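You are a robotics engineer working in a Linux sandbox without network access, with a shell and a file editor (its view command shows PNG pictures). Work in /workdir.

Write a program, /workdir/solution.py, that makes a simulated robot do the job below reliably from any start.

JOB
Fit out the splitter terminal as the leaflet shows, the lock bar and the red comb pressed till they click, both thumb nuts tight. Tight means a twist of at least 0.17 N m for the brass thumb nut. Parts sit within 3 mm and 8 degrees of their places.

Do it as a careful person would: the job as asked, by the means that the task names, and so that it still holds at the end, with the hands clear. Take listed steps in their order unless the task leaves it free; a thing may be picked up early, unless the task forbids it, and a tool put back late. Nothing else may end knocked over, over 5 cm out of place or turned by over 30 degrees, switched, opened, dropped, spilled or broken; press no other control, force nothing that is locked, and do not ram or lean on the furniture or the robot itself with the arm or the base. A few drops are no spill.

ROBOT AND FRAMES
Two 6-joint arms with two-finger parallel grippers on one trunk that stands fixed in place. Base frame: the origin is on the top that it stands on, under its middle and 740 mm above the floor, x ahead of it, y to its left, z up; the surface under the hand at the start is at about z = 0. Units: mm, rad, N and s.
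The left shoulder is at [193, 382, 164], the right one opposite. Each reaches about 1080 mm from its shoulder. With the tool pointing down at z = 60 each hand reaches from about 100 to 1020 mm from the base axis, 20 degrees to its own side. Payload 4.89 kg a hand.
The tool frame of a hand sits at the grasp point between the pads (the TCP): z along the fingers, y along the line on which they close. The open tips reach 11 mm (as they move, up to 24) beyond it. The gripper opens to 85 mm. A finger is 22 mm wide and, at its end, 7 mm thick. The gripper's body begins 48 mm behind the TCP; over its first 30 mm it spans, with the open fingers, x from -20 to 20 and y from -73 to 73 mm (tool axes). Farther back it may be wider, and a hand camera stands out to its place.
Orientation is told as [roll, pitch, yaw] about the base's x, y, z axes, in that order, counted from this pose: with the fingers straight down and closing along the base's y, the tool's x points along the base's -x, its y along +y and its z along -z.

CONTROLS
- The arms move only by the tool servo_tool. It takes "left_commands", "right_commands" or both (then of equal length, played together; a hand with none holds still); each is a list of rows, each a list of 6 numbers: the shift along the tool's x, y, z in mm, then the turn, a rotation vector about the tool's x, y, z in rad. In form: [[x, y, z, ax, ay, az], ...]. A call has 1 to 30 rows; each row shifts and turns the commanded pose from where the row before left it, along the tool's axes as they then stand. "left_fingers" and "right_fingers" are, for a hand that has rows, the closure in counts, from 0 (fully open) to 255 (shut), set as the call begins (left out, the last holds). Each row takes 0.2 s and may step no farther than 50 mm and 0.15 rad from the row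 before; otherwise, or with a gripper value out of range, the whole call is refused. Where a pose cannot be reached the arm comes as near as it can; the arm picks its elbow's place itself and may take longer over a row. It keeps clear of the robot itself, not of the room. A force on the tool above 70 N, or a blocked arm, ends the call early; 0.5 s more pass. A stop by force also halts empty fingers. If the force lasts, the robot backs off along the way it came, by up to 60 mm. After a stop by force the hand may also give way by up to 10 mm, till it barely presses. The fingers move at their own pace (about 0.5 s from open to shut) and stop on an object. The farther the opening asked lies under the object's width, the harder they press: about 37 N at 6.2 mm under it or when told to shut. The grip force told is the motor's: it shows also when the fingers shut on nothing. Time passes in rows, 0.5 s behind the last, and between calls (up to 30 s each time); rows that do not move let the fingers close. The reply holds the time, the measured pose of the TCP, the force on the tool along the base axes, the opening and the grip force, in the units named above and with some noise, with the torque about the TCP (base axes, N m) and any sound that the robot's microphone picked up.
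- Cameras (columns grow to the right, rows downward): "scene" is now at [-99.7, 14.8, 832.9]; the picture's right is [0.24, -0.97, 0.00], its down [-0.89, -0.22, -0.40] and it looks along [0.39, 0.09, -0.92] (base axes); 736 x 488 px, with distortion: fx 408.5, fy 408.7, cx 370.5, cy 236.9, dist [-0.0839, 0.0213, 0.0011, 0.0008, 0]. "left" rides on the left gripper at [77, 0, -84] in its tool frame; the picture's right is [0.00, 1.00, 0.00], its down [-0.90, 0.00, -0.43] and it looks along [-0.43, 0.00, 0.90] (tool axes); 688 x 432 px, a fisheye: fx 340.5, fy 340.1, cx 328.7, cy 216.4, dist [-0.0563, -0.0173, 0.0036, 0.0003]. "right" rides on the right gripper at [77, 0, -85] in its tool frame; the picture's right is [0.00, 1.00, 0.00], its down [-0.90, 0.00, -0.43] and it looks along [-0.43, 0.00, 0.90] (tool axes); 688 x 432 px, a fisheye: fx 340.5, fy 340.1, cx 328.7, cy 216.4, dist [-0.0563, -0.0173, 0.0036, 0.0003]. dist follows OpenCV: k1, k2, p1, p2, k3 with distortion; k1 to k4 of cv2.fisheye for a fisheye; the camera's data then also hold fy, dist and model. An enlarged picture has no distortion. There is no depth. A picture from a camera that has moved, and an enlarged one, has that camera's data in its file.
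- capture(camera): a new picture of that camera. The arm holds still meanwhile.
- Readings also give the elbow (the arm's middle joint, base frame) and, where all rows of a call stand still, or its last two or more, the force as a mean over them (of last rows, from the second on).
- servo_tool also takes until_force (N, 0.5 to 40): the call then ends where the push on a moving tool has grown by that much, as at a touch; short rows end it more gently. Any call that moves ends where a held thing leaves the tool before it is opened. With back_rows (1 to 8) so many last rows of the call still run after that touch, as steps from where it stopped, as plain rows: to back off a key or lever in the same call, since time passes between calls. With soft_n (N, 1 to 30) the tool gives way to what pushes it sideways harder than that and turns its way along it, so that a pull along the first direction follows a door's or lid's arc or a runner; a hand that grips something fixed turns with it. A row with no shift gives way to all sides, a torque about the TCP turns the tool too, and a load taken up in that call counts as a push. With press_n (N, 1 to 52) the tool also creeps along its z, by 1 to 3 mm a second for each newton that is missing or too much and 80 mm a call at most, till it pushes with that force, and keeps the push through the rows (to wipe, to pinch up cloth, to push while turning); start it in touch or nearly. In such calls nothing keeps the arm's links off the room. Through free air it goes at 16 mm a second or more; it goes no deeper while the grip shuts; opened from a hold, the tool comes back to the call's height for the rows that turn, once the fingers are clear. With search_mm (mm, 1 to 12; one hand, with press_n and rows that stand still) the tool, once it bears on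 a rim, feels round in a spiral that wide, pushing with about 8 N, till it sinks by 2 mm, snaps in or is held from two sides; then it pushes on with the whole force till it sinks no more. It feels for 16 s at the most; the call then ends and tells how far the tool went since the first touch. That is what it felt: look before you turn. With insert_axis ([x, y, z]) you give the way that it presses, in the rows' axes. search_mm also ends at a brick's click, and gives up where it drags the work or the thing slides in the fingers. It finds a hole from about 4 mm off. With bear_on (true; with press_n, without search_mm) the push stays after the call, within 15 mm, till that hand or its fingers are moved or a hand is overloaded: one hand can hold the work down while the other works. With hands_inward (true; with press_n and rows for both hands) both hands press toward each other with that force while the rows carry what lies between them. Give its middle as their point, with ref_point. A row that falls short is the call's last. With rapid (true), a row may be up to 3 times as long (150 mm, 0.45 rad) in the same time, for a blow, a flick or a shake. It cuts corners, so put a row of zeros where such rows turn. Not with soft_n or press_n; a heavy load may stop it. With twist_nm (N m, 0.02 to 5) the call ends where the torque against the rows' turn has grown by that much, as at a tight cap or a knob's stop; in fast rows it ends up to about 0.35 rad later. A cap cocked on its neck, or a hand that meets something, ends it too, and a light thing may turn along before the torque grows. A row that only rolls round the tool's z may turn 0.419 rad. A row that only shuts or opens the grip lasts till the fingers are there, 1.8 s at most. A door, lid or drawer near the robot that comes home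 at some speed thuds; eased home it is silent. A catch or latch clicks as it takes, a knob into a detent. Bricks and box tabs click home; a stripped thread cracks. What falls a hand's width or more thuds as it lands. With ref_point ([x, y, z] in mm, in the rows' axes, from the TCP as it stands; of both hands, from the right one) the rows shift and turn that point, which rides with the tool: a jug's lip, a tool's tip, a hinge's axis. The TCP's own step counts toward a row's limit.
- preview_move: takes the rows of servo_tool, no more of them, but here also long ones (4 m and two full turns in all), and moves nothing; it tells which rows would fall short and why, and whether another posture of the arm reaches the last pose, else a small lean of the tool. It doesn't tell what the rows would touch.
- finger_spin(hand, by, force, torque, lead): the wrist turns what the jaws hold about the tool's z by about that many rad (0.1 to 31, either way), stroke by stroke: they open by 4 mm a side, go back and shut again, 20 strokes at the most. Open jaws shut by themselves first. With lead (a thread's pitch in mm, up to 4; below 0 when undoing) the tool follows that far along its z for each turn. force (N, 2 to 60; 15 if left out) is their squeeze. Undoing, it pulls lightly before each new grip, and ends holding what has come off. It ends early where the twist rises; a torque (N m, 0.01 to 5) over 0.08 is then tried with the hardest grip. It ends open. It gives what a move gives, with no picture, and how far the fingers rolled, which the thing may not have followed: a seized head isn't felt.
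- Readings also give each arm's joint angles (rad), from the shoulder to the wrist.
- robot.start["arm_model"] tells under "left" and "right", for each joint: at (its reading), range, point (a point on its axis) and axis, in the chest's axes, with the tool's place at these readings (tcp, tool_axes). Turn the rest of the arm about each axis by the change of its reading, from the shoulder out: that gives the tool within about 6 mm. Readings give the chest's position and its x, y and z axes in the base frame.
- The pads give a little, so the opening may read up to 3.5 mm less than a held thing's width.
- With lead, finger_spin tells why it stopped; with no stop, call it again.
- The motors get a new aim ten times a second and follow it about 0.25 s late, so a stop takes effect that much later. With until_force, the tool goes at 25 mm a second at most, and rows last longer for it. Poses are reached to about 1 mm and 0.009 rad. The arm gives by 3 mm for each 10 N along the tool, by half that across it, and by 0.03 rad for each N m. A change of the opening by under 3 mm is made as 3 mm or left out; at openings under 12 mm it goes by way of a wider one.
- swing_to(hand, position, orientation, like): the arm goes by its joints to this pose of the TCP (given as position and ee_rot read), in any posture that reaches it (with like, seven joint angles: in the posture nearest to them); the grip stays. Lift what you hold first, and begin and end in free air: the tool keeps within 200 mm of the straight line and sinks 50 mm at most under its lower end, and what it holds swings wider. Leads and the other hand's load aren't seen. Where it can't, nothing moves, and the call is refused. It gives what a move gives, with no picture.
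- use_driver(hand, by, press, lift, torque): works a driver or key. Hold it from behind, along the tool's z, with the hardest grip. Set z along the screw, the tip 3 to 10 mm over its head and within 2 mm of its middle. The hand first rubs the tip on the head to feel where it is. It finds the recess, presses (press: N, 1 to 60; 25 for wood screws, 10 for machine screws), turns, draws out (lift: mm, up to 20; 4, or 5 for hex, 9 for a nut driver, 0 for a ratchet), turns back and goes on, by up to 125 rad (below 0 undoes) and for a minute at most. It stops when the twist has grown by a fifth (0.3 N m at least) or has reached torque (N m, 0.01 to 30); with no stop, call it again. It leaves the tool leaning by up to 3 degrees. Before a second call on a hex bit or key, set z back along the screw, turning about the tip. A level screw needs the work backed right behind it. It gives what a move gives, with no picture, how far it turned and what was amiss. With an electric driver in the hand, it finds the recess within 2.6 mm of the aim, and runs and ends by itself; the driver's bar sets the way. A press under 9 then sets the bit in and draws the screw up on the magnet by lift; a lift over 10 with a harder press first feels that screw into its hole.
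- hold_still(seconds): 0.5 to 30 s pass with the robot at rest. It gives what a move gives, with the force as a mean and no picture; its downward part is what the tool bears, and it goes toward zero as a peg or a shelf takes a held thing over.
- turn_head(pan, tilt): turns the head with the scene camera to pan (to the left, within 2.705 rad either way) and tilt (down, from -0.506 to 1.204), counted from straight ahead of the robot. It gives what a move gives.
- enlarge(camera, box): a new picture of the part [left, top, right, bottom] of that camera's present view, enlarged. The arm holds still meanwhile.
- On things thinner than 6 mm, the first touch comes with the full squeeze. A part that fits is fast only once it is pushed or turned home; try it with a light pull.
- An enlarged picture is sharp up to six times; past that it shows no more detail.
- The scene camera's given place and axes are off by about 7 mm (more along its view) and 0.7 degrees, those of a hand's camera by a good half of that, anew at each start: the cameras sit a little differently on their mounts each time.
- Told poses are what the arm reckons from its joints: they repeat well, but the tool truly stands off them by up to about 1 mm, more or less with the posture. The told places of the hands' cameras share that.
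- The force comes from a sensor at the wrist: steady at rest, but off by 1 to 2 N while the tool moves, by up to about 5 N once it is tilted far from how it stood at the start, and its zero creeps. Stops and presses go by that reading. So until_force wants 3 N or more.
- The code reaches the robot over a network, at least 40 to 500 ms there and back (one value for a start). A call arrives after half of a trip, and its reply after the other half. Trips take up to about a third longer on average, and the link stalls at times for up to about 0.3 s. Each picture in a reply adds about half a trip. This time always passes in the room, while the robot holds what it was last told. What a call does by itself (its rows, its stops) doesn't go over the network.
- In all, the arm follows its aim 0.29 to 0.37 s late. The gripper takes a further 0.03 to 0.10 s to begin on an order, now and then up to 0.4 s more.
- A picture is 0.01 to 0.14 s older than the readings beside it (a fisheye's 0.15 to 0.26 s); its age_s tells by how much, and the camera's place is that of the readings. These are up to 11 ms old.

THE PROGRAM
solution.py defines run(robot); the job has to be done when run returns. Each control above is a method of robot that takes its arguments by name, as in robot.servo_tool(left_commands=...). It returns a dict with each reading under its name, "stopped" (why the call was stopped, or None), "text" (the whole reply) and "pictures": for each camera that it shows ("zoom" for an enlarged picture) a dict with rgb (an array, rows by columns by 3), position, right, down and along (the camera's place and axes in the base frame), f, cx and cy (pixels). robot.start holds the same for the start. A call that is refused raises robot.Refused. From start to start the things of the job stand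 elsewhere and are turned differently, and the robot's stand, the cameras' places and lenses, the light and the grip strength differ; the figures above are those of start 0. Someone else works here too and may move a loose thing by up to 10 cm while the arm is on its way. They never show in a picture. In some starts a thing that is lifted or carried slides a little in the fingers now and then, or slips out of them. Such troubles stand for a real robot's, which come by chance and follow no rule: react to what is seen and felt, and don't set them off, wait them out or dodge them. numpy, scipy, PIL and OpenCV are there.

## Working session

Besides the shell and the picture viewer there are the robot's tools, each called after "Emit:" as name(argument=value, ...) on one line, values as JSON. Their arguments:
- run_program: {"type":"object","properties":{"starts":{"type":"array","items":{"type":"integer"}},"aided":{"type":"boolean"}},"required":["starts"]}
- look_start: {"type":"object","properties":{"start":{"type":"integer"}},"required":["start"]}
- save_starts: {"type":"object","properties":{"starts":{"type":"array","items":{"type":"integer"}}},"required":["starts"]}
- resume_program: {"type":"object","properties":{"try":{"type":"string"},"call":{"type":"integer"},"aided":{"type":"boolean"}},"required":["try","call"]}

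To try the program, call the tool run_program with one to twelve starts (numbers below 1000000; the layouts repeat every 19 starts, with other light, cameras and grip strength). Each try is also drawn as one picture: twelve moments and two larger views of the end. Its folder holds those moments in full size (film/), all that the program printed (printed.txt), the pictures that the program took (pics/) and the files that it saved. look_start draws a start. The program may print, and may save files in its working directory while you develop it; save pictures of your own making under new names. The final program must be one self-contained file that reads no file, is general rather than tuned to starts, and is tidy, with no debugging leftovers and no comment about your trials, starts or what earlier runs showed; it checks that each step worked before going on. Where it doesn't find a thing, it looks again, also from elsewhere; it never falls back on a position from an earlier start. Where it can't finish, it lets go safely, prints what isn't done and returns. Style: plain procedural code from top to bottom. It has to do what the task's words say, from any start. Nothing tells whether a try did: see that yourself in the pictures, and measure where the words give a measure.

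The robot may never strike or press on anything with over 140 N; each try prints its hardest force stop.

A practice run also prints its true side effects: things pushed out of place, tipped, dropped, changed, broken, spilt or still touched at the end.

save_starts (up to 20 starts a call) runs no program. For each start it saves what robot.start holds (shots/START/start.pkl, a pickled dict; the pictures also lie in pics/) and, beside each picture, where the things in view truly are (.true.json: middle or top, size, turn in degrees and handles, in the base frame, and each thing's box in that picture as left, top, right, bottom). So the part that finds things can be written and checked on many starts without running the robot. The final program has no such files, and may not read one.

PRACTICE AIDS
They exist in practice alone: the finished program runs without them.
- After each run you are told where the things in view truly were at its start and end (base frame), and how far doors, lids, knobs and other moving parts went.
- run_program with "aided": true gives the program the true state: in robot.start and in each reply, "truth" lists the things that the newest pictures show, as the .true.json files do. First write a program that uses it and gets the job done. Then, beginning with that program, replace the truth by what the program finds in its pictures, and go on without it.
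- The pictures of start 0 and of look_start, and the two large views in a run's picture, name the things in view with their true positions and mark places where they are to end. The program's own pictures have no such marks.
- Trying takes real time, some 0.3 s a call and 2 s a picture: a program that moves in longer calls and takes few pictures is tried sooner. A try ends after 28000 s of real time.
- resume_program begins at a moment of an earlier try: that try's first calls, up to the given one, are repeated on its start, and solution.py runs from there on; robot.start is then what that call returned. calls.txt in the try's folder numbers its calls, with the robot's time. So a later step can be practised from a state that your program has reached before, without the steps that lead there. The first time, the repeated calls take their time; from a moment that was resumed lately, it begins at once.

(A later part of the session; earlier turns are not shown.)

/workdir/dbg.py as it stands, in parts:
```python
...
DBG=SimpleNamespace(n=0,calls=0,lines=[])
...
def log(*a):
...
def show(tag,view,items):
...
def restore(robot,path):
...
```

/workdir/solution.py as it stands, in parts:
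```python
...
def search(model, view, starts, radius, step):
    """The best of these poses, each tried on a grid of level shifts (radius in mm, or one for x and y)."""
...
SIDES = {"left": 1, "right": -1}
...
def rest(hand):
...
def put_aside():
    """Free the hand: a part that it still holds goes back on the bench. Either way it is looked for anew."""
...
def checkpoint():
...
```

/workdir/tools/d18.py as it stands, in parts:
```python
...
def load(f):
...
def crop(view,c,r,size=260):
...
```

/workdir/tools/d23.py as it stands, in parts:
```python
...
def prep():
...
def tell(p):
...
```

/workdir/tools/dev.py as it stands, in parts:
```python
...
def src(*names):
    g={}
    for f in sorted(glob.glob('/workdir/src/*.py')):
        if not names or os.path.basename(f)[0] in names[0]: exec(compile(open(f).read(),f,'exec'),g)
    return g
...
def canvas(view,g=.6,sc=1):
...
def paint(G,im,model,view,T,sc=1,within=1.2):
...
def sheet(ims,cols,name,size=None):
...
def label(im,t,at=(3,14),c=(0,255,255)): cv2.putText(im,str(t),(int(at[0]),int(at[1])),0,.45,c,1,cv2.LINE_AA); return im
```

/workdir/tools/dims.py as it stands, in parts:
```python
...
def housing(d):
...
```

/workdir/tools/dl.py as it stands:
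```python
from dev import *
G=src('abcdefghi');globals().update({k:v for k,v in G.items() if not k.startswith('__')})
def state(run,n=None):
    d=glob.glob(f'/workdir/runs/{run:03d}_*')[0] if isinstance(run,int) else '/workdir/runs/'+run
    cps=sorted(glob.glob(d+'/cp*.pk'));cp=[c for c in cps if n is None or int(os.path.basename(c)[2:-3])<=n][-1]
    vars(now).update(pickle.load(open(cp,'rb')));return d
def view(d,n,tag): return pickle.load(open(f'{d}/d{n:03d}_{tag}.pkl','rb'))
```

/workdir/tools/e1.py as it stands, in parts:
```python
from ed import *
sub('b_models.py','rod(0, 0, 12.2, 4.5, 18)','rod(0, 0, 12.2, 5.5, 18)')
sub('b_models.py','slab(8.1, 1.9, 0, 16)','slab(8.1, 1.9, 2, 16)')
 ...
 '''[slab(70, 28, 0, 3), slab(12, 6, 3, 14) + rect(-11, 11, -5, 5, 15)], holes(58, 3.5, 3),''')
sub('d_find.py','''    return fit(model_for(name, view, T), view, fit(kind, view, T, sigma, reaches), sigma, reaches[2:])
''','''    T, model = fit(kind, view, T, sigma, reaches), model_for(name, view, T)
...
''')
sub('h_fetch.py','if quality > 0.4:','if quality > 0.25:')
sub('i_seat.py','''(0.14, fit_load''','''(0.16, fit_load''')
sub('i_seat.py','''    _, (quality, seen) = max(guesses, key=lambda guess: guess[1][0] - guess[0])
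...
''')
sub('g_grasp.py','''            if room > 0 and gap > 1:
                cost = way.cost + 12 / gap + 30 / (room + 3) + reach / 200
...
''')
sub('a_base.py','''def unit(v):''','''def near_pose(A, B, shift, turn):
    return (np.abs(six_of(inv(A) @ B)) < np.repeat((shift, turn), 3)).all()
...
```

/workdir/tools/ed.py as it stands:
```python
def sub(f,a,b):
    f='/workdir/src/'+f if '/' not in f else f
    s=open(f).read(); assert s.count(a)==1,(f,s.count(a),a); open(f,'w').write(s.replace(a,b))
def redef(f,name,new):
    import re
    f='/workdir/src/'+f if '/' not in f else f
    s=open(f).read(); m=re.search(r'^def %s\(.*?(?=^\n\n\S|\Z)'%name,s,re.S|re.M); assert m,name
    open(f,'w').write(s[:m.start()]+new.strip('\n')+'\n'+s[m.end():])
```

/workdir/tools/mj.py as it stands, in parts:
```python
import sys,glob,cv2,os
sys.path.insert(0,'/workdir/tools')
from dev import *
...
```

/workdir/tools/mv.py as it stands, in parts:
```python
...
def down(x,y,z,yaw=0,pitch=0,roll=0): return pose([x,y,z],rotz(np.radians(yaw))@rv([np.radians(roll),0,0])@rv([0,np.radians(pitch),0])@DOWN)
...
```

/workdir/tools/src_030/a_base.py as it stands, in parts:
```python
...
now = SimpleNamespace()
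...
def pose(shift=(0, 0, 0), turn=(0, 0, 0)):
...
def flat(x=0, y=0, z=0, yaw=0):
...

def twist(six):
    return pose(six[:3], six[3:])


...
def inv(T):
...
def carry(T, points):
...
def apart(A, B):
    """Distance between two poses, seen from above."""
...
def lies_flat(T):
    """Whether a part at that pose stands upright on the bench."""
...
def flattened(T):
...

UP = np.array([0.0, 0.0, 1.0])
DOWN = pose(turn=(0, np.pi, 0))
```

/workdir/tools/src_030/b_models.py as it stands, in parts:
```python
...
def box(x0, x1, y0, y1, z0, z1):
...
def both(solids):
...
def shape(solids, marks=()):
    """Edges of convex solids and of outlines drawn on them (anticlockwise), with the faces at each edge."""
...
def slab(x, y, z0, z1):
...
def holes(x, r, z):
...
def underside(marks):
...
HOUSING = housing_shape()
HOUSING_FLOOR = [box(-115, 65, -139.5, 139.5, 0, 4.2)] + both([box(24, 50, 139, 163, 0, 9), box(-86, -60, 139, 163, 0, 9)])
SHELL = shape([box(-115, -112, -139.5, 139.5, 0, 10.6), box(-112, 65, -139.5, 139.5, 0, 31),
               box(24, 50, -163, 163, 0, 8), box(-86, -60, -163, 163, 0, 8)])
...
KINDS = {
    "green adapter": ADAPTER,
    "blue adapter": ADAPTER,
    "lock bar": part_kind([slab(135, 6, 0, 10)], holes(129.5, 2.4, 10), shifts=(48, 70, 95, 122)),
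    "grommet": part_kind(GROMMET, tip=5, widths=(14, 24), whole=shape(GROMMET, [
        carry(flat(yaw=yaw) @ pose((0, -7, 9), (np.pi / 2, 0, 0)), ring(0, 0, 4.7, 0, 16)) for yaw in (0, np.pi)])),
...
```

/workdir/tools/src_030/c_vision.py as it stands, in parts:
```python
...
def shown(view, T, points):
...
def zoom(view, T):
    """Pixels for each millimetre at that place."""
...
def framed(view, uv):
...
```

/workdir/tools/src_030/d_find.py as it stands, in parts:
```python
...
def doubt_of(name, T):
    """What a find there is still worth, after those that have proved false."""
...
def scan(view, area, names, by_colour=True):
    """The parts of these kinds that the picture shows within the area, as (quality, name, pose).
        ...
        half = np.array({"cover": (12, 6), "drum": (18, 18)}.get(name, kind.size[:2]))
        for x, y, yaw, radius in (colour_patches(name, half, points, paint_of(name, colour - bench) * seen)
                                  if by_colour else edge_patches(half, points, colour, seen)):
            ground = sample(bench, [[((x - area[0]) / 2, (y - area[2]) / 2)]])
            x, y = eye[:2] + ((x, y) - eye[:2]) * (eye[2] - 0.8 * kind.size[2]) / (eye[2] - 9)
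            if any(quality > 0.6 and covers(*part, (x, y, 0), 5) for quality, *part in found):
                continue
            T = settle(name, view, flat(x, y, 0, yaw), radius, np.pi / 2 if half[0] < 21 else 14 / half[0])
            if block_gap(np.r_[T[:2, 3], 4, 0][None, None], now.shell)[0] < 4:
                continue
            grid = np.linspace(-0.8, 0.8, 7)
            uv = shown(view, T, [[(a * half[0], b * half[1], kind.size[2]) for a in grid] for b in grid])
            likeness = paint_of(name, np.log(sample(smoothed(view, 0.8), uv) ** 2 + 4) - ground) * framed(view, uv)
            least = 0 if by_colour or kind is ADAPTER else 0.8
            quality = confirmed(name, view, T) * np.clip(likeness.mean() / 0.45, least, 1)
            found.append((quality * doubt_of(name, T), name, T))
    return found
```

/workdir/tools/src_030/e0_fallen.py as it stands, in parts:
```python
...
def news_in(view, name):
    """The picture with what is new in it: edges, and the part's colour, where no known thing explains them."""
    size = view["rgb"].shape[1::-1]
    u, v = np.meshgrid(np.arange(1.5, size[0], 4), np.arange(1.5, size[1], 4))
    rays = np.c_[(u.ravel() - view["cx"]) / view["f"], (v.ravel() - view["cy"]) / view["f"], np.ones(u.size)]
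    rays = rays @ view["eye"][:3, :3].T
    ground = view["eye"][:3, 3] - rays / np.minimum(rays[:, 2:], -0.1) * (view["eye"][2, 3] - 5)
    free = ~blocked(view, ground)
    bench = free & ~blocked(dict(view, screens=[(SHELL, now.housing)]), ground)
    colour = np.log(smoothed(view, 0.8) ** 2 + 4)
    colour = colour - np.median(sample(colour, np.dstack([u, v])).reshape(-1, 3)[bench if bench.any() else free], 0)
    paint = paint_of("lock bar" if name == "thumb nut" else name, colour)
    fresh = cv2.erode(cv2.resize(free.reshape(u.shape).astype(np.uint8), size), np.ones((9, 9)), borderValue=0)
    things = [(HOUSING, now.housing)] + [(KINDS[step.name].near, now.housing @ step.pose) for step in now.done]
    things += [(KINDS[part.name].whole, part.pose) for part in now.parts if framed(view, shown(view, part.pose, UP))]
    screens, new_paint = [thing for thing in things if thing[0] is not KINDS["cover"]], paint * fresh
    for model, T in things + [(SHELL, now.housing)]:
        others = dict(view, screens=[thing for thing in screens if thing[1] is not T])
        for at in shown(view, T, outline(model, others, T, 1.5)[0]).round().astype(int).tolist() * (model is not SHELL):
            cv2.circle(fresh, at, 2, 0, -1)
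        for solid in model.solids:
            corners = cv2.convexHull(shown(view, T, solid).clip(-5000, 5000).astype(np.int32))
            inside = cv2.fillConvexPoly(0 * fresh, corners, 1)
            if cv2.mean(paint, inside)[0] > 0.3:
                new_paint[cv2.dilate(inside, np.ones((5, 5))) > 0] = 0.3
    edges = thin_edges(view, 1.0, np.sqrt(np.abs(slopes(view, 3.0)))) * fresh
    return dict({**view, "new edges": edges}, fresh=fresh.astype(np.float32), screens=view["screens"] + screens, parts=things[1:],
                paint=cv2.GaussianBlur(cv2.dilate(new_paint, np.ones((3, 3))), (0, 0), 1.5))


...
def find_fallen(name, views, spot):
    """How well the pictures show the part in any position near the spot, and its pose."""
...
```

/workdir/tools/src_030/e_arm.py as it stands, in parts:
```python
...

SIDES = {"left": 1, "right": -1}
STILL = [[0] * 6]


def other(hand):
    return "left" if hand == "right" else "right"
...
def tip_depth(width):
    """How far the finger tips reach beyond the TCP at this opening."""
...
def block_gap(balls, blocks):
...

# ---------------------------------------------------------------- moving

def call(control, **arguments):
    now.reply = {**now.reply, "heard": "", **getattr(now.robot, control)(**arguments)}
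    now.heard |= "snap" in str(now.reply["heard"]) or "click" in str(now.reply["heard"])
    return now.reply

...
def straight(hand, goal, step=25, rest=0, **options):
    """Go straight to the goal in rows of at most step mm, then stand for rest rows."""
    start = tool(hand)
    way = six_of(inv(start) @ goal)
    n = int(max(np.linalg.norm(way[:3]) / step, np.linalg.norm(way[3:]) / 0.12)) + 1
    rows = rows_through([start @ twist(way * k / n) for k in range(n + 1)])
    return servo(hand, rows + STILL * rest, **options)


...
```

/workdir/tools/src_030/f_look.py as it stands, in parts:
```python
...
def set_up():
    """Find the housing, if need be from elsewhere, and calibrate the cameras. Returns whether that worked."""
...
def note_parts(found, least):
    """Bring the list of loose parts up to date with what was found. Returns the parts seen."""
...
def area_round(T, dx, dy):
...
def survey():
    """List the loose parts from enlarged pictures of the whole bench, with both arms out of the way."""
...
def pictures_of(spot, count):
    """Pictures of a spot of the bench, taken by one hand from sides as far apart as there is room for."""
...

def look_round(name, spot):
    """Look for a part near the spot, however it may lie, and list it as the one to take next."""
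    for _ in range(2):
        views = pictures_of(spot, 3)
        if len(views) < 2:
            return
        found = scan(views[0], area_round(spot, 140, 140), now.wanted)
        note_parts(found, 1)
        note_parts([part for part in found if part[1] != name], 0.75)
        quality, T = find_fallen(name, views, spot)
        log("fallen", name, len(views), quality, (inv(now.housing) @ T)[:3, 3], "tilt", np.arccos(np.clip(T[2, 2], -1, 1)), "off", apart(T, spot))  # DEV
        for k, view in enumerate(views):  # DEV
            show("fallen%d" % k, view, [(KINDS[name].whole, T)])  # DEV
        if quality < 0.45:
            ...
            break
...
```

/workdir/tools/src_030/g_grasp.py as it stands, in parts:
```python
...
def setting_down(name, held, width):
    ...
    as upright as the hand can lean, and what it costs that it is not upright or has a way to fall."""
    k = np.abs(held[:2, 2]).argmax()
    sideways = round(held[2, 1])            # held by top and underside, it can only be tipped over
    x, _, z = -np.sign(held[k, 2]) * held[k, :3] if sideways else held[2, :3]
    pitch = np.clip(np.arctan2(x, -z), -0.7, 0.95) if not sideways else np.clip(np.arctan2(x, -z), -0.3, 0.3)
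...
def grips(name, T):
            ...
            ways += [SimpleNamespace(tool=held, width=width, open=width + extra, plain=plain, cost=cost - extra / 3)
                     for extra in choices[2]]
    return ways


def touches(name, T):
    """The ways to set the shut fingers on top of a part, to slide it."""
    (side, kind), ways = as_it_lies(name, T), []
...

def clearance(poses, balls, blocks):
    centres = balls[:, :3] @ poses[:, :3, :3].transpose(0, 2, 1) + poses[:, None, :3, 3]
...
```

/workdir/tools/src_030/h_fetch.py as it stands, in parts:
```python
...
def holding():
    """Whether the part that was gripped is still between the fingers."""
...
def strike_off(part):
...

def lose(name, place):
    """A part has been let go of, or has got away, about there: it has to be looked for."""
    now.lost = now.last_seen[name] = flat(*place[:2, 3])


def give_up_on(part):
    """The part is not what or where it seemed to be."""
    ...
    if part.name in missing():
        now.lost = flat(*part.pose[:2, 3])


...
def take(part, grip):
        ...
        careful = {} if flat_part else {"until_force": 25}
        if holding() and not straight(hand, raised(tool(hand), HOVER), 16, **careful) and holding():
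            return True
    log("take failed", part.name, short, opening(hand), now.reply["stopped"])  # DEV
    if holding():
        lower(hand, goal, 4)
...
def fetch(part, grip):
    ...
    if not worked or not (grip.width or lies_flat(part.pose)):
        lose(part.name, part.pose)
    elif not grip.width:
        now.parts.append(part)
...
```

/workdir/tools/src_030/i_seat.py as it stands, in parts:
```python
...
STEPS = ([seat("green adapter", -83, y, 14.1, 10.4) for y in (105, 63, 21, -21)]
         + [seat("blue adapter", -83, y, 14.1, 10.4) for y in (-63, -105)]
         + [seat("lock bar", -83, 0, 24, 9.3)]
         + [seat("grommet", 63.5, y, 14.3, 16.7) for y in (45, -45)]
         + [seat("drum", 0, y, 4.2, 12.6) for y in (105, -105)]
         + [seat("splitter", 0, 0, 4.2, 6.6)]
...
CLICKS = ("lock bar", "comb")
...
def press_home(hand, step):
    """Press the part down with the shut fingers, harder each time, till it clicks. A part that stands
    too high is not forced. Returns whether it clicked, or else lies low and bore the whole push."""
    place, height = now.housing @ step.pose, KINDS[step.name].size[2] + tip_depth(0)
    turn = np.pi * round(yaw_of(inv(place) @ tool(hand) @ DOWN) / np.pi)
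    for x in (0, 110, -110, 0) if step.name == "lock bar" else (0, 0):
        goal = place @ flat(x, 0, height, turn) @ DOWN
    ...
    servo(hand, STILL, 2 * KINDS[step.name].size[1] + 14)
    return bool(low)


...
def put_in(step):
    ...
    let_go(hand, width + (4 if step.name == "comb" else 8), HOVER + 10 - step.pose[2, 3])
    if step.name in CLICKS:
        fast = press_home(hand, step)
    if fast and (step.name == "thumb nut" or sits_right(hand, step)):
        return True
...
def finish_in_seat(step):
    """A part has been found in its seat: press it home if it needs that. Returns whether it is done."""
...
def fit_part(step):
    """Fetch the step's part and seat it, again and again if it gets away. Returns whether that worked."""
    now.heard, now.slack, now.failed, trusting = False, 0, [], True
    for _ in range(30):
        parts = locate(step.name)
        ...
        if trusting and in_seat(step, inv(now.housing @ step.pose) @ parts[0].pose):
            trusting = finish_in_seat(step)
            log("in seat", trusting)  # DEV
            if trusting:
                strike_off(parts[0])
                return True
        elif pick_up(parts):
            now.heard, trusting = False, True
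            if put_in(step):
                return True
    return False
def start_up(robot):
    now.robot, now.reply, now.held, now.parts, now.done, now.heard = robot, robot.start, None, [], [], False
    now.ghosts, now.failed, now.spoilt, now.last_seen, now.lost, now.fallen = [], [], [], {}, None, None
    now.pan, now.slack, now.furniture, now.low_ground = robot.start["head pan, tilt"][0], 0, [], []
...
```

```bash
cd /workdir && cat > tools/p2.py <<'E'
import sys; sys.path.insert(0,'/workdir/tools')
from ed import *
# tabs as a screen; whole shapes of the fitted parts
sub('b_models.py','''HOUSING_FLOOR = [box(-115, 65, -139.5, 139.5, 0, 4.2)] + both([box(24, 50, 139, 163, 0, 9), box(-86, -60, 139, 163, 0, 9)])
''','''TABS = shape(both([box(24, 50, 139, 163, 0, 9), box(-86, -60, 139, 163, 0, 9)]))
HOUSING_FLOOR = [box(-115, 65, -139.5, 139.5, 0, 4.2)] + TABS.solids
''')
sub('e0_fallen.py','''    size = view["rgb"].shape[1::-1]
''','''    view, size = dict(view, screens=view["screens"] + [(TABS, now.housing)]), view["rgb"].shape[1::-1]
''')
sub('e0_fallen.py','[(KINDS[step.name].near, now.housing @ step.pose) for step in now.done]','[(KINDS[step.name].whole, now.housing @ step.pose) for step in now.done]')
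sub('b_models.py','''holes(129.5, 2.4, 10), shifts=(48, 70, 95, 122)),''','''holes(129.5, 2.4, 10), shifts=(48, 70, 95, 122),
                          whole=shape([slab(135, 6, 0, 10)], holes(129.5, 2.4, 10) + underside(holes(129.5, 2.4, 0)))),''')
sub('d_find.py','''            if block_gap(np.r_[T[:2, 3], 4, 0][None, None], now.shell)[0] < 4:
                continue
''','''            gap = block_gap(np.r_[T[:2, 3], 4, 0][None, None], now.shell)[0]
            if gap < 4:
                continue
''')
sub('d_find.py','found.append((quality * doubt_of(name, T), name, T))','found.append((quality * doubt_of(name, T) * (1 if gap > min(kind.size[1], 9) + 2 else 0.65), name, T))')
# search order
redef('f_look.py','locate','''
def search_spots():
    """Spots from which all of the bench can be seen. None stands for a survey of the whole, and comes first."""
    return [None] + [now.housing @ flat(x, y) for x in range(-390, 300, 135) for y in range(-480, 481, 160)]


def locate(name):
    """The parts of that kind to choose from. A lost one is looked for where it may have got to, and if none
    is known, over the whole bench."""
    def known():
        return [now.fallen] if now.fallen else [p for p in now.parts if p.name == name]

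    while now.leads and not now.fallen:
        if not look_round(name, now.leads[-1]):
            now.leads.pop()
    now.unsearched.sort(key=lambda T: -1 if T is None else apart(T, last_seen(name)))
    while now.unsearched and not known():
        spot = now.unsearched.pop(0)
        if spot is None:
            survey()
        else:
            look_round(name, spot)
    return known()
''')
redef('f_look.py','look_round','''
def last_seen(name):
    return now.last_seen.get(name, flat(60))


def turned_over(name, T):
    return T @ pose((0, 0, KINDS[name].size[2]), (np.pi, 0, 0))


def look_round(name, spot):
    """Look for a part near the spot, however it may lie, and list it as the one to take next.
    Returns whether it was found."""
    for _ in range(2):
        views = pictures_of(spot, 3)
        if len(views) < 2:
            return False
        found = scan(views[0], area_round(spot, 140, 140), now.wanted)
        note_parts(found, 1)
        note_parts([part for part in found if part[1] != name], 0.75)
        quality, T = find_fallen(name, views, spot)
        log("fallen", name, len(views), quality, (inv(now.housing) @ T)[:3, 3], "tilt", np.arccos(np.clip(T[2, 2], -1, 1)), "off", apart(T, spot))  # DEV
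        for k, view in enumerate(views):  # DEV
            show("fallen%d" % k, view, [(KINDS[name].whole, T)])  # DEV
        if quality < 0.45:
            return False
        if apart(T, spot) < 60:
            break
        spot = flat(*T[:2, 3])
    if name == "lock bar" and T[:3, 2] @ last_seen(name)[:3, 2] < 0:        # its top and underside look alike
        T = turned_over(name, T)
    now.fallen = SimpleNamespace(name=name, pose=flattened(T) if lies_flat(T) else T, quality=quality)
    now.parts = [p for p in now.parts if p.name != name or apart(p.pose, T) > 12] + [now.fallen]
    return True
''')
redef('h_fetch.py','lose','''
def lose(name, place):
    """A part has been let go of, or has got away, at about that pose: it has to be looked for."""
    now.last_seen[name] = place
    now.leads = [spot for spot in now.leads if apart(spot, place) > 30] + [flat(*place[:2, 3])]
''')
sub('h_fetch.py','''        now.lost = flat(*part.pose[:2, 3])
''','''        lose(part.name, part.pose)
''')
sub('h_fetch.py','''and holding():
            return True
''','''and holding():
            now.leads, now.unsearched = [], search_spots()
            return True
''')
sub('i_seat.py','now.ghosts, now.failed, now.spoilt, now.last_seen, now.lost, now.fallen = [], [], [], {}, None, None','now.ghosts, now.spoilt, now.last_seen, now.fallen = [], [], {}, None')
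sub('i_seat.py','''    now.heard, now.slack, now.failed, trusting = False, 0, [], True
    for _ in range(30):''','''    now.heard, now.slack, now.failed, now.leads, now.unsearched, trusting = False, 0, [], [], search_spots(), True
    for _ in range(40):''')
# the click is required
sub('i_seat.py','''too high is not forced. Returns whether it clicked, or else lies low and bore the whole push."""''','''too high is not forced; one that lies low and doesn't click is upside down. Returns whether it clicked."""''')
sub('i_seat.py','''    return bool(low)
''','''    if not now.heard:
        lose(step.name, turned_over(step.name, place) if low else place)
    return now.heard
''')
sub('i_seat.py','''    if step.name in CLICKS:
        fast = press_home(hand, step)
''','''    if step.name in CLICKS and not press_home(hand, step):
        return False
''')
sub('i_seat.py','''            trusting = finish_in_seat(step)
            log("in seat", trusting)  # DEV
            if trusting:
                strike_off(parts[0])
                return True
''','''            strike_off(parts[0])
            trusting = finish_in_seat(step)
            log("in seat", trusting)  # DEV
            if trusting:
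                return True
''')
sub('i_seat.py','for x in (0, 110, -110, 0) if step.name == "lock bar" else (0, 0):','for x in (0, 110, -110) if step.name == "lock bar" else (0, 0):')
sub('g_grasp.py','''    k = np.abs(held[:2, 2]).argmax()
    sideways = round(held[2, 1])            # held by top and underside, it can only be tipped over
''','''    k = np.abs(held[:3, 2]).argmax()
    # What is held by top and underside, and the bar upside down, can only be tipped over sideways.
    sideways = round(held[2, 1]) or 1.1 * (name == "lock bar" and held[2, 2] > 0.5)
''')
sub('g_grasp.py','''                     for extra in choices[2]]
    return ways
''','''                     for extra in choices[2]]
    if name == "cassette" and T[2, 2] > 0.85:       # also from the inside, by a boss
        ways += [SimpleNamespace(tool=flat(x, 0, 4.5, yaw) @ DOWN @ flat(z=-tip_depth(14)), width=14, open=24, plain=False, cost=60)
                 for x in (54.5, -54.5) for yaw in (0, np.pi)]
    return ways
''')
E
python tools/p2.py && cat > tools/d29.py <<'E'
from dl import *
from d23 import prep,tell
import sys
def again(run,n,name,spot=None):
    state(run,n);d='/workdir/runs/'+run;prep();now.ghosts=[]
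    views=[pickle.load(open(f,'rb')) for f in sorted(glob.glob(d+'/d%03d_fallen?.pkl'%n))]
    v=views[0];c=v['eye'][:3,3]
    # spot: where the optical axes meet
    A=sum(np.eye(3)-np.outer(v['eye'][:3,2],v['eye'][:3,2]) for v in views);b=sum((np.eye(3)-np.outer(v['eye'][:3,2],v['eye'][:3,2]))@v['eye'][:3,3] for v in views)
    spot=flat(*np.linalg.solve(A,b)[:2]) if spot is None else now.housing@flat(*spot)
    t=time.time();q,T=find_fallen(name,views,spot)
    print(run,n,name,'q %.2f'%q,(inv(now.housing)@T)[:3,3],'tilt %.2f'%np.arccos(np.clip(T[2,2],-1,1)),'%.0fs'%(time.time()-t))
    return q,T,views
if __name__=='__main__':
    q,T,views=again('030_start37',711,'spacer',(16,72))
    for s,qq,P in sorted(now.found,key=lambda f:-f[0])[:6]: print('  %.2f %.2f'%(s,qq),(inv(now.housing)@P)[:3,3],'%.2f'%np.arccos(np.clip(P[2,2],-1,1)))
    ims=[]
    from d18 import crop
    for v in now.views:
        M=crop(v,(now.housing@flat(-7,76,12))[:3,3],40,400);im=paint(G,canvas(v),KINDS['spacer'].whole,v,T)
        ims.append(cv2.warpAffine(im,M,(400,400),flags=cv2.INTER_CUBIC))
    for v in now.views:
        M=crop(v,(now.housing@flat(-7,76,12))[:3,3],40,400)
        im=(np.dstack([np.abs(v['new edges']),v['paint']*.6,1-v['fresh']]).clip(0,1)*255).astype(np.uint8)
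        ims.append(cv2.warpAffine(im,M,(400,400)))
    sheet(ims,3,'../v/a.png')
    q,T,views=again('030_start35',701,'cassette',(-40,12))
    p=SimpleNamespace(name='cassette',pose=T,quality=q);now.parts=[x for x in now.parts if x.name!='cassette']+[p];print(tell(p))
E
cd tools && OMP_NUM_THREADS=1 python d29.py
```

```text
030_start37 711 spacer q 0.59 [-13.85  68.22  12.25] tilt 1.57 23s
  0.93 0.59 [-13.85  68.22  12.25] 1.57
  0.91 0.58 [ 3.3  73.5  12.36] 1.57
  0.69 0.46 [-0.46 73.38 12.06] 1.61
  0.67 0.44 [-0.82 74.7   7.72] 1.27
  0.63 0.43 [-15.61  67.49  12.15] 1.85
  0.62 0.42 [-0.7  74.22  6.97] 1.24
030_start35 701 cassette q 0.77 [-40.    11.57  12.85] tilt 0.28 27s
right w14 o24 plain 0 cost 78 lean 0.28 pan 0.0 slack 0 -> [ 157. -120.    0.] tilt 0.00 3+0s
```

View /workdir/v/a.png

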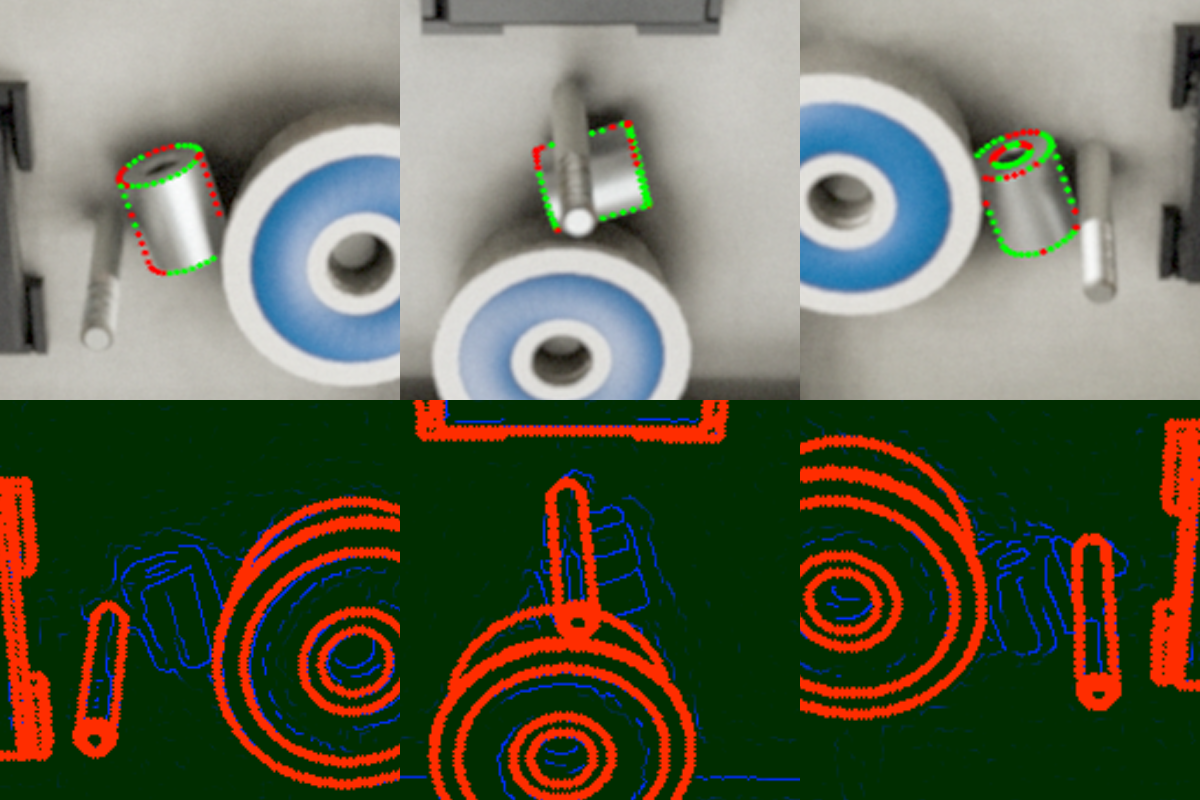

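```bash
cd /workdir && cat > tools/order.py <<'E'
import ast,sys,builtins
s=open(sys.argv[1]).read();t=ast.parse(s);at={}
for n in t.body:
    if isinstance(n,ast.FunctionDef): 
        assert n.name not in at,n.name
        at[n.name]=n.lineno
    elif isinstance(n,ast.Assign):
        for x in ast.walk(n.targets[0]):
            if isinstance(x,ast.Name): at.setdefault(x.id,n.lineno)
    elif isinstance(n,(ast.Import,ast.ImportFrom)):
        for a in n.names: at[(a.asname or a.name)]=n.lineno
used=set()
for n in t.body:
    local={x.id for x in ast.walk(n) if isinstance(x,ast.Name) and isinstance(x.ctx,ast.Store)}|{x.arg for x in ast.walk(n) if isinstance(x,ast.arg)}|{x.name for x in ast.walk(n) if isinstance(x,(ast.FunctionDef,ast.ExceptHandler)) and x is not n}
    loads={x.id for x in ast.walk(n) if isinstance(x,ast.Name) and isinstance(x.ctx,ast.Load)}
    if isinstance(n,ast.FunctionDef):
        un=[v for v in local-loads if v!='_']
        if un: print('unused local',n.name,un)
        sh=[v for v in local if v in at]
        if sh: print('shadow',n.name,sh)
    names=loads-local if isinstance(n,ast.FunctionDef) else loads
    used|=names
    late=[v for v in names if at.get(v,0)>n.end_lineno];unk=[v for v in names-local if v not in at and not hasattr(builtins,v)]
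    if late: print('late',getattr(n,'name',n.lineno),late)
    if unk: print('UNKNOWN',getattr(n,'name',n.lineno),unk)
print('unused',[k for k in at if k not in used]);L=s.split('\n');print(len(L),'lines; over 120:',sum(len(l)>120 for l in L),'max',max(map(len,L)))
E
cat > mkfinal <<'E'
#!/bin/sh
cd /workdir; cat src/*.py | grep -v '# DEV$' > solution.py; python -m py_compile solution.py && python tools/order.py solution.py
E
chmod +x mkfinal; cat >> src/i_seat.py <<'E'


def fit_out():
    """Take the leaflet's steps in their order, as far as they go."""
    survey()
    log([(p.name[:7], round(p.quality * 100)) for p in now.parts]); checkpoint()  # DEV
    for step in STEPS:
        if not fit_part(step):
            return
        now.done.append(step)
        now.wanted.remove(step.name)
        checkpoint()  # DEV


def run(robot):
    start_up(robot)
    try:
        if set_up():
            fit_out()
        else:
            print("The terminal's housing was not found.")
    except robot.Refused as refusal:
        print("The robot refused a call:", refusal)
    if now.held:
        put_aside()
    for hand in SIDES:
        rest(hand)
    print("Not done: " + ", ".join(now.wanted) if now.wanted else "The terminal is fitted out.")
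E
python - <<'E'
import sys; sys.path.insert(0,'/workdir/tools')
from ed import *
sub('f_look.py','if quality < 0.45:\n            return False','if quality < (0.45 if KINDS[name].size[0] < 25 else 0.37):\n            return False')
E
./mkfinal; head -5 runs/030_start34/calls.txt | cut -c1-300; grep -c snap runs/030_start34/calls.txt; ls runs/030_start34 | grep -v -E "^(d[0-9]|cp)"
```

```text
late as_view ['tool']
late edge_patches ['block_gap']
late scan ['block_gap']
late find_fallen ['blocks_of', 'block_gap']
shadow straight ['rest']
late set_up ['raised']
unused ['run']
1866 lines; over 120: 19 max 134
1 1.1 s servo_tool
2 2.1 s servo_tool
3 6.7 s servo_tool
4 10.0 s servo_tool
5 11.3 s servo_tool
0
calls.txt
film
film.png
log.txt
pics
printed.txt
solution.py
texts.txt
```

```bash
cd /workdir && cat > tools/p3.py <<'E'
import sys,re; sys.path.insert(0,'/workdir/tools')
from ed import *
def cut(f,name):
    f='/workdir/src/'+f;s=open(f).read(); m=re.search(r'^def %s\(.*?(?=^\n\n\S|\Z)'%name,s,re.S|re.M)
    open(f,'w').write(s[:m.start()]+s[m.end()+2:]);return m.group(0)
raised=cut('g_grasp.py','raised');blocks=[cut('e_arm.py','block'),cut('g_grasp.py','blocks_of'),cut('e_arm.py','block_gap'),cut('g_grasp.py','clearance')]
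hands=[cut('e_arm.py',n) for n in ('other','tool','opening')]
sub('e_arm.py','''SIDES = {"left": 1, "right": -1}
STILL = [[0] * 6]


''','')
sub('e_arm.py','''# ---------------------------------------------------------------- moving

''','''# ---------------------------------------------------------------- moving

STILL = [[0] * 6]


''')
sub('a_base.py','def twist(six):',raised+'\n\ndef twist(six):')
sub('a_base.py','''UP = np.array([0.0, 0.0, 1.0])
DOWN = pose(turn=(0, np.pi, 0))

''','''UP = np.array([0.0, 0.0, 1.0])
DOWN = pose(turn=(0, np.pi, 0))
SIDES = {"left": 1, "right": -1}


'''+'\n\n'.join(hands)+'''

# ---------------------------------------------------------------- obstacles (boxes) and what moves among them (balls)

'''+'\n\n'.join(blocks)+'\n')
import glob
for f in glob.glob('/workdir/src/*.py'):
    s=open(f).read();s=re.sub(r'\brest=(\d)',r'pause=\1',s).replace('then stand for rest rows','then stand still for pause rows').replace('STILL * rest','STILL * pause');open(f,'w').write(s)
E
python tools/p3.py; ./mkfinal; awk 'length>120{print FILENAME":"FNR": "$0}' src/*.py | grep -v DEV; grep -n -B3 -A2 "^# ------" solution.py | grep -v "^--" | cut -c1-60 | head -70
```

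```text
unused ['run']
1868 lines; over 120: 19 max 134
src/b_models.py:102: ADAPTER = part_kind([slab(12.7, 13.5, 0, 9.2), box(12.7, 17.2, -1.2, 1.2, 0, 9.2), box(-17.2, -12.7, -1.2, 1.2, 0, 9.2)],
src/b_models.py:125:         whole=shape([slab(20, 12, 0, 7.5)], [[(-20, y, 7.5), (20, y, 7.5)] for y in np.linspace(-11.5, 11.5, 7)[1:-1]])),
src/c_vision.py:89:         seen[seen] = ~behind(hull, eye, points[seen], np.where(owner[seen] < 0, -0.05, 0.02)[:, None]) | (owner[seen] == k)
src/e0_fallen.py:33:     return dict({**view, "new edges": edges}, fresh=fresh.astype(np.float32), screens=view["screens"] + screens, parts=things[1:],
src/e0_fallen.py:51:     return SimpleNamespace(points=points[keep], pieces=pieces[keep], sides=sides.astype(np.float32), shows=shows[:, keep],
src/e0_fallen.py:62:         (x, y, z), (dx, dy, dz) = ((turn.reshape(-1, 3) @ v.T.astype(np.float32)).reshape(len(poses), 3, -1).swapaxes(0, 1)
src/e0_fallen.py:84:     return (gain - 0.4 * total) / dots.length + COLOUR_WORTH * colour, gain / (total + 0.1 * dots.length), colour / len(views)
src/e_arm.py:184:     return np.array(list(itertools.product(np.linspace(-x, x, int(x / 7) + 2), np.linspace(-y, y, int(y / 10) + 2), (4, z), [4])))
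src/f_look.py:117:         if quality < 0.28 or any(covers(p.name, p.pose, T[:3, 3], 8) or covers(name, T, p.pose[:3, 3], 8) for p in seen):
src/g_grasp.py:23:     things = [(step.name, now.housing @ step.pose) for step in now.done] + [(p.name, p.pose) for p in now.parts if p is not part]
src/g_grasp.py:24:     return sum([blocks_of(KINDS[name].whole.solids, T) for name, T in things], blocks_of(HOUSING.solids + HOUSING_FLOOR, now.housing))
src/g_grasp.py:62:     spare = 3 if kind.turns != KINDS[name].turns else max(3, kind.size[2] / 2 - 4)      # by which a pad may miss the middle
src/g_grasp.py:66:         tip = np.array([(back - 6 * (abs(pitch) > 0.2)) * (np.sign(pitch) or 1), 0, kind.tip + lift + 11 * np.sin(abs(pitch))])
src/g_grasp.py:77:         ways += [SimpleNamespace(tool=flat(x, 0, 4.5, yaw) @ DOWN @ flat(z=-tip_depth(14)), width=14, open=24, plain=False, cost=60)
src/g_grasp.py:85:     for yaw, roll, pitch in itertools.product(np.arange(16) * np.pi / 8, np.arange(-3, 4) * 0.2, np.arange(-3, 5) * 0.22):
src/g_grasp.py:97:     return np.where((clearance(poses, hand_balls(way.width), [BENCH]) > 0.5) & (poses[:, 2, 2] < -0.57), np.min(gaps, 0), -99)
src/g_grasp.py:115:     blocks = [b for b in obstacles(part) if block_gap(np.r_[place[:3, 3], 160 + KINDS[part.name].size[0]][None, None], [b]) < 0]
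src/g_grasp.py:140:     for extra, slack, turned in ((0, 0, 0), (60, 0, 1.3), (60, 0, -1.3), (80, 8, 0), (110, 16, 0), (150, 16, 1.3), (150, 16, -1.3)):
src/i_seat.py:27:     slid = [gripped @ pose((0, 0, z), (0, k * notch, 0)) for z in np.arange(-9, 3.1, 0.75) for k in (0, -1, 1, -2, 2, -4, 4)]
12-now = SimpleNamespace()
13-
14-
15:# -------------------------------------------------------
16-
17-def pose(shift=(0, 0, 0), turn=(0, 0, 0)):
89-    return now.reply[hand + "_gripper_width"]
90-
91-
92:# -------------------------------------------------------
93-
94-def block(T, x0, x1, y0, y1, z0, z1):
122-    return block_gap(np.dstack([centres, np.tile(balls[:
123-
124-
125:# ------------------------------------------------------
126-
127-def rect(x0, x1, y0, y1, z):
256-                [rect(7, 94.5, -202, 202, 0), rect(7, 94
257-LEAFLET_LEAN = pose(turn=(0, -1.06, 0))
258-
259:# ------------------------------------------------------
260-
261-def told_pose(picture):
468-            best, top = pose(shifts[score.argmax()]) @ T
469-    return best
470-
471:# ------------------------------------------------------
472-
473-def top_view(view, area, z, grain):
645-            found.append((quality * doubt_of(name, T) * 
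646-    return found
647-
648:# ------------------------------------------------------
649-
650-COLOUR_WORTH = 0.6
809-        best = best @ flat(yaw=np.arctan2(best[2, 1], be
810-    return quality, best
811-
812:# ------------------------------------------------------
813-
814-def tip_depth(width):
907-    return np.where(free & (np.abs(stance_of(hand, poses
908-
909-
910:# ------------------------------------------------------
911-
912-STILL = [[0] * 6]
1031-        now.pan = pan
1032-    return pan == now.pan
1033-
1034:# -----------------------------------------------------
1035-
1036-def finger_screen(width):
1253-            look_round(name, spot)
1254-    return known()
1255-
1256:# -----------------------------------------------------
1257-
1258-HOVER = 64
1446-    """Where that grip or touch is to bring the part be
1447-    return next((staging_places if grip.width else slid
1448-
1449:# -----------------------------------------------------
1450-
1451-def lower(hand, goal, force=6, step=3):
1645-        now.failed.append((choice.grip, goal))
1646-    return now.held is not None
1647-
1648:# -----------------------------------------------------
```

```bash
cd /workdir && for x in "030_start34 441" "030_start35 701" "030_start37 711"; do set -- $x; sed -n "$2p" runs/$1/calls.txt; done; cat > exp.py <<'E'
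CASES={34:('030_start34/cp441.pk',441,6,(-83,0)),35:('030_start35/cp661.pk',701,14,(-40,12)),37:('030_start37/cp653.pk',711,12,(16,72))}
TIMES={}
def run(robot):
    import glob
    for k,(cp,n,i,at) in CASES.items():
        if abs(float(open('/workdir/runs/'+cp[:11]+'/calls.txt').read().split('\n')[n-1].split()[1])-robot.start['time_s'])<1.5: break
    else: print('no case',robot.start['time_s']);return
    restore(robot,'/workdir/runs/'+cp);DBG.calls=n
    now.done=now.done[:i];now.wanted=[s.name for s in STEPS[i:]];step=STEPS[i];now.last_seen={}
    T=now.housing@flat(*at)
    if k==34: T=turned_over(step.name,now.housing@step.pose)
    else: now.parts=[p for p in now.parts if p.name!=step.name or (k==37 and (inv(now.housing)@p.pose)[0,3]<0)]
    global locate
    _locate=locate
    def locate(name):
        if not hasattr(DBG,'first'): DBG.first=1;lose(name,T)
        return _locate(name)
    for step in STEPS[i:i+(2 if k==37 else 1)]:
        if not fit_part(step): log('FAILED',step.name);print('FAILED',len(now.done),step.name);break
        now.done.append(step);now.wanted.remove(step.name);checkpoint()
    else: print('DONE')
E
./mk
```

```text
441 1023.5 s enlarge
701 1802.1 s enlarge
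711 1694.9 s enlarge
```

Emit:
resume_program(try="030_start34", call=441)

```text
start 34: the program ran to its end; ended at 3640 s after 837 calls; force stops 0; side effects: none; picture: runs/031_start34/film.png
truly, at the start (base frame, mm): black splitter block middle [150.0, 162.0, 7.0], turned 117.0 degrees; green duplex adapter middle [254.0, 270.0, 5.0], turned 89.0 degrees; green duplex adapter middle [154.0, 56.0, 5.0], turned -151.0 degrees; green duplex adapter middle [488.0, 305.0, 5.0], turned 162.0 degrees; green duplex adapter middle [278.0, 168.0, 5.0], turned -73.0 degrees; blue duplex adapter middle [354.0, 136.0, 5.0], turned -4.0 degrees; blue duplex adapter middle [370.0, 190.0, 5.0], turned 119.0 degrees; routing drum middle [484.0, 197.0, 10.0], turned -170.0 degrees; cable grommet middle [296.0, 357.0, 8.0], turned -41.0 degrees; tray spacer middle [139.0, -93.0, 9.0], turned 48.0 degrees; routing drum middle [389.0, 368.0, 10.0], turned -127.0 degrees; cable grommet middle [404.0, 115.0, 8.0], turned 2.0 degrees; tray spacer middle [417.0, -490.0, 9.0], turned -75.0 degrees; cream splice cassette middle [229.0, -360.0, 6.0], turned 75.0 degrees; clear cassette cover middle [356.0, -344.0, 8.0], turned -88.0 degrees; orange lock bar middle [454.0, -35.0, 5.0], turned -90.0 degrees
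truly, at the end (base frame, mm): black splitter block middle [149.0, 162.0, 7.0], turned 117.0 degrees; green duplex adapter middle [252.0, -49.0, 19.0], turned 90.0 degrees; green duplex adapter middle [252.0, 35.0, 19.0], turned 90.0 degrees; green duplex adapter middle [252.0, -7.0, 19.0], turned 90.0 degrees; green duplex adapter middle [252.0, -91.0, 19.0], turned -90.0 degrees; blue duplex adapter middle [252.0, -175.0, 19.0], turned 90.0 degrees; blue duplex adapter middle [252.0, -133.0, 19.0], turned 90.0 degrees; routing drum middle [484.0, 197.0, 10.0], turned -170.0 degrees; cable grommet middle [296.0, 357.0, 8.0], turned -41.0 degrees; tray spacer middle [139.0, -93.0, 9.0], turned 48.0 degrees; routing drum middle [389.0, 368.0, 10.0], turned -127.0 degrees; cable grommet middle [404.0, 115.0, 8.0], turned 2.0 degrees; tray spacer middle [417.0, -490.0, 9.0], turned -75.0 degrees; cream splice cassette middle [229.0, -360.0, 6.0], turned 75.0 degrees; clear cassette cover middle [356.0, -344.0, 8.0], turned -88.0 degrees; orange lock bar middle [203.0, 253.0, 5.0], turned -87.0 degrees
FAILED 6 lock bar
```

```bash
cd /workdir && ls runs | tail -3 && python tools/ls.py 031 x; python tools/lf.py 031_start34 441 640 | cut -c1-130 | head -60
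```

```text
030_start36
030_start37
031_start34
== 031_start34
  set 0 F450(q0.87 -83,-0,25 t0.0) C(w0 c125 l0.0) no_place_lock_bar C(w0 c137 l0.0) no_place_lock_bar C(w12 c142 l0.5) pd-3.9 F475(q0.96 -106,325,0 t0.0) C(w0 c124 l0.2) no_place_lock_bar C(w0 c136 l0.2) no_place_lock_bar C(w12 c138 l0.5) pd-4.1 F498(q0.95 -118,327,1 t0.0) C(w12 c138 l0.5) pd-4.3 F522(q0.95 -117,325,1 t0.0) C(w12 c138 l0.5) pd-3.9 F546(q0.95 -118,324,1 t0.0) C(w12 c138 l0.5) pd-3.2 F570(q0.96 -118,324,0 t0.0) C(w12 c138 l0.5) pd-4.6 F594(q0.95 -116,325,1 t0.0) C(w12 c138 l0.5) pd-4.8 F618(q0.95 -119,324,1 t0.0) C(w12 c138 l0.5) pd-4.5 F642(q0.95 -117,324,1 t0.0) C(w12 c138 l0.5) pd-4.1 F666(q0.95 -118,325,1 t0.0) C(w12 c138 l0.5) pd-4.2 F690(q0.96 -117,324,1 t0.0) C(w12 c138 l0.5) 
450 fallen lock bar 3 0.87 [-82.61 -0. 24.64] tilt 0.02 off 0.39
450 choice right 0 0 124.78 lean 0.02 0 0
450 no place lock bar
450 choice right 0 0 136.78 lean 0.02 0 0
450 no place lock bar
450 choice right 12.00 26.00 142.08 lean 0.45 0 0
457 take lock bar right False short 1.33 width 12.00 51.10 
460 put down [239.73 255.01] -3.92 False None
475 fallen lock bar 3 0.96 [-105.79 325.04 0.38] tilt 0.00 off 11.07
475 choice left 0 0 124.34 lean 0.22 0 0
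475 no place lock bar
475 choice left 0 0 136.36 lean 0.22 0 0
475 no place lock bar
475 choice left 12.00 26.00 138.07 lean 0.45 0 0
481 take lock bar left False short 0.82 width 12.00 50.80 
484 put down [229.4 255.15] -4.14 False None
498 fallen lock bar 3 0.95 [-118.18 326.61 0.58] tilt 0.00 off 13.17
498 choice left 12.00 26.00 138.07 lean 0.45 0 0
505 take lock bar left False short 1.28 width 12.00 50.90 
508 put down [228.61 255.57] -4.28 False
522 fallen lock bar 3 0.95 [-117.07 324.93 0.89] tilt 0.00 off 11.27
522 choice left 12.00 26.00 138.14 lean 0.45 0 0
529 take lock bar left False short 1.28 width 12.00 50.50 
532 put down [228.35 254.61] -3.85 False None
546 fallen lock bar 3 0.95 [-117.6 323.78 0.94] tilt 0.01 off 11.55
546 choice left 12.00 26.00 138.12 lean 0.45 0 0
553 take lock bar left False short 1.19 width 12.00 50.70 
556 put down [227.23 254. ] -3.22 False None
570 fallen lock bar 3 0.96 [-117.58 323.69 0.47] tilt 0.01 off 10.37
570 choice left 12.00 26.00 138.06 lean 0.45 0 0
577 take lock bar left False short 0.65 width 12.00 50.80 
580 put down [228.37 254.92] -4.60 False None
594 fallen lock bar 3 0.95 [-116.46 324.52 0.64] tilt 0.00 off 10.40
594 choice left 12.00 26.00 138.11 lean 0.45 0 0
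601 take lock bar left False short 0.67 width 12.00 50.70 
604 put down [228.16 254.46] -4.84 False None
618 fallen lock bar 3 0.95 [-118.51 324.37 0.9 ] tilt 0.00 off 12.22
618 choice left 12.00 26.00 138.08 lean 0.45 0 0
625 take lock bar left False short 0.89 width 12.00 50.90 
628 put down [227.79 254.11] -4.46 False None
```

```bash
cd /workdir/tools && cat > d30.py <<'E'
from dl import *
from d18 import crop
ims=[]
def add(f,tag):
    v=pickle.load(open(f,'rb'));T=v['items'][0]
    if T[2,2]<0: T=turned_over('lock bar',T)
    best=None
    for x in (129.5,-129.5):
        c=carry(T,(x,0,10));uv=shown(v,np.eye(4),[c])
        if framed(v,uv)[0] and (best is None or zoom(v,pose(c))>best[0]): best=(zoom(v,pose(c)),c)
    if best is None: return False
    ims.append(label(cv2.warpAffine(canvas(v),crop(v,best[1],13,200),(200,200),flags=cv2.INTER_CUBIC),tag+' %.1f'%best[0]));return True
for run,ns in (('030_start34',(354,386)),('031_start34',(450,475,498,522,546)),('030_start36',(278,295,306)),('030_start37',(376,397))):
    for n in ns:
        k=0
        for f in sorted(glob.glob('/workdir/runs/%s/d%03d_fallen?.pkl'%(run,n))):
            if k<2: k+=add(f,run[-2:]+'.%d'%n)
for run in ('030_start34','030_start36','030_start35'):
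    k=0
    for f in sorted(glob.glob('/workdir/runs/%s/d*_grip.pkl'%run)):
        v=pickle.load(open(f,'rb'))
sheet(ims,8,'../v/a.png')
E
python d30.py
```

```text
(no output)
```

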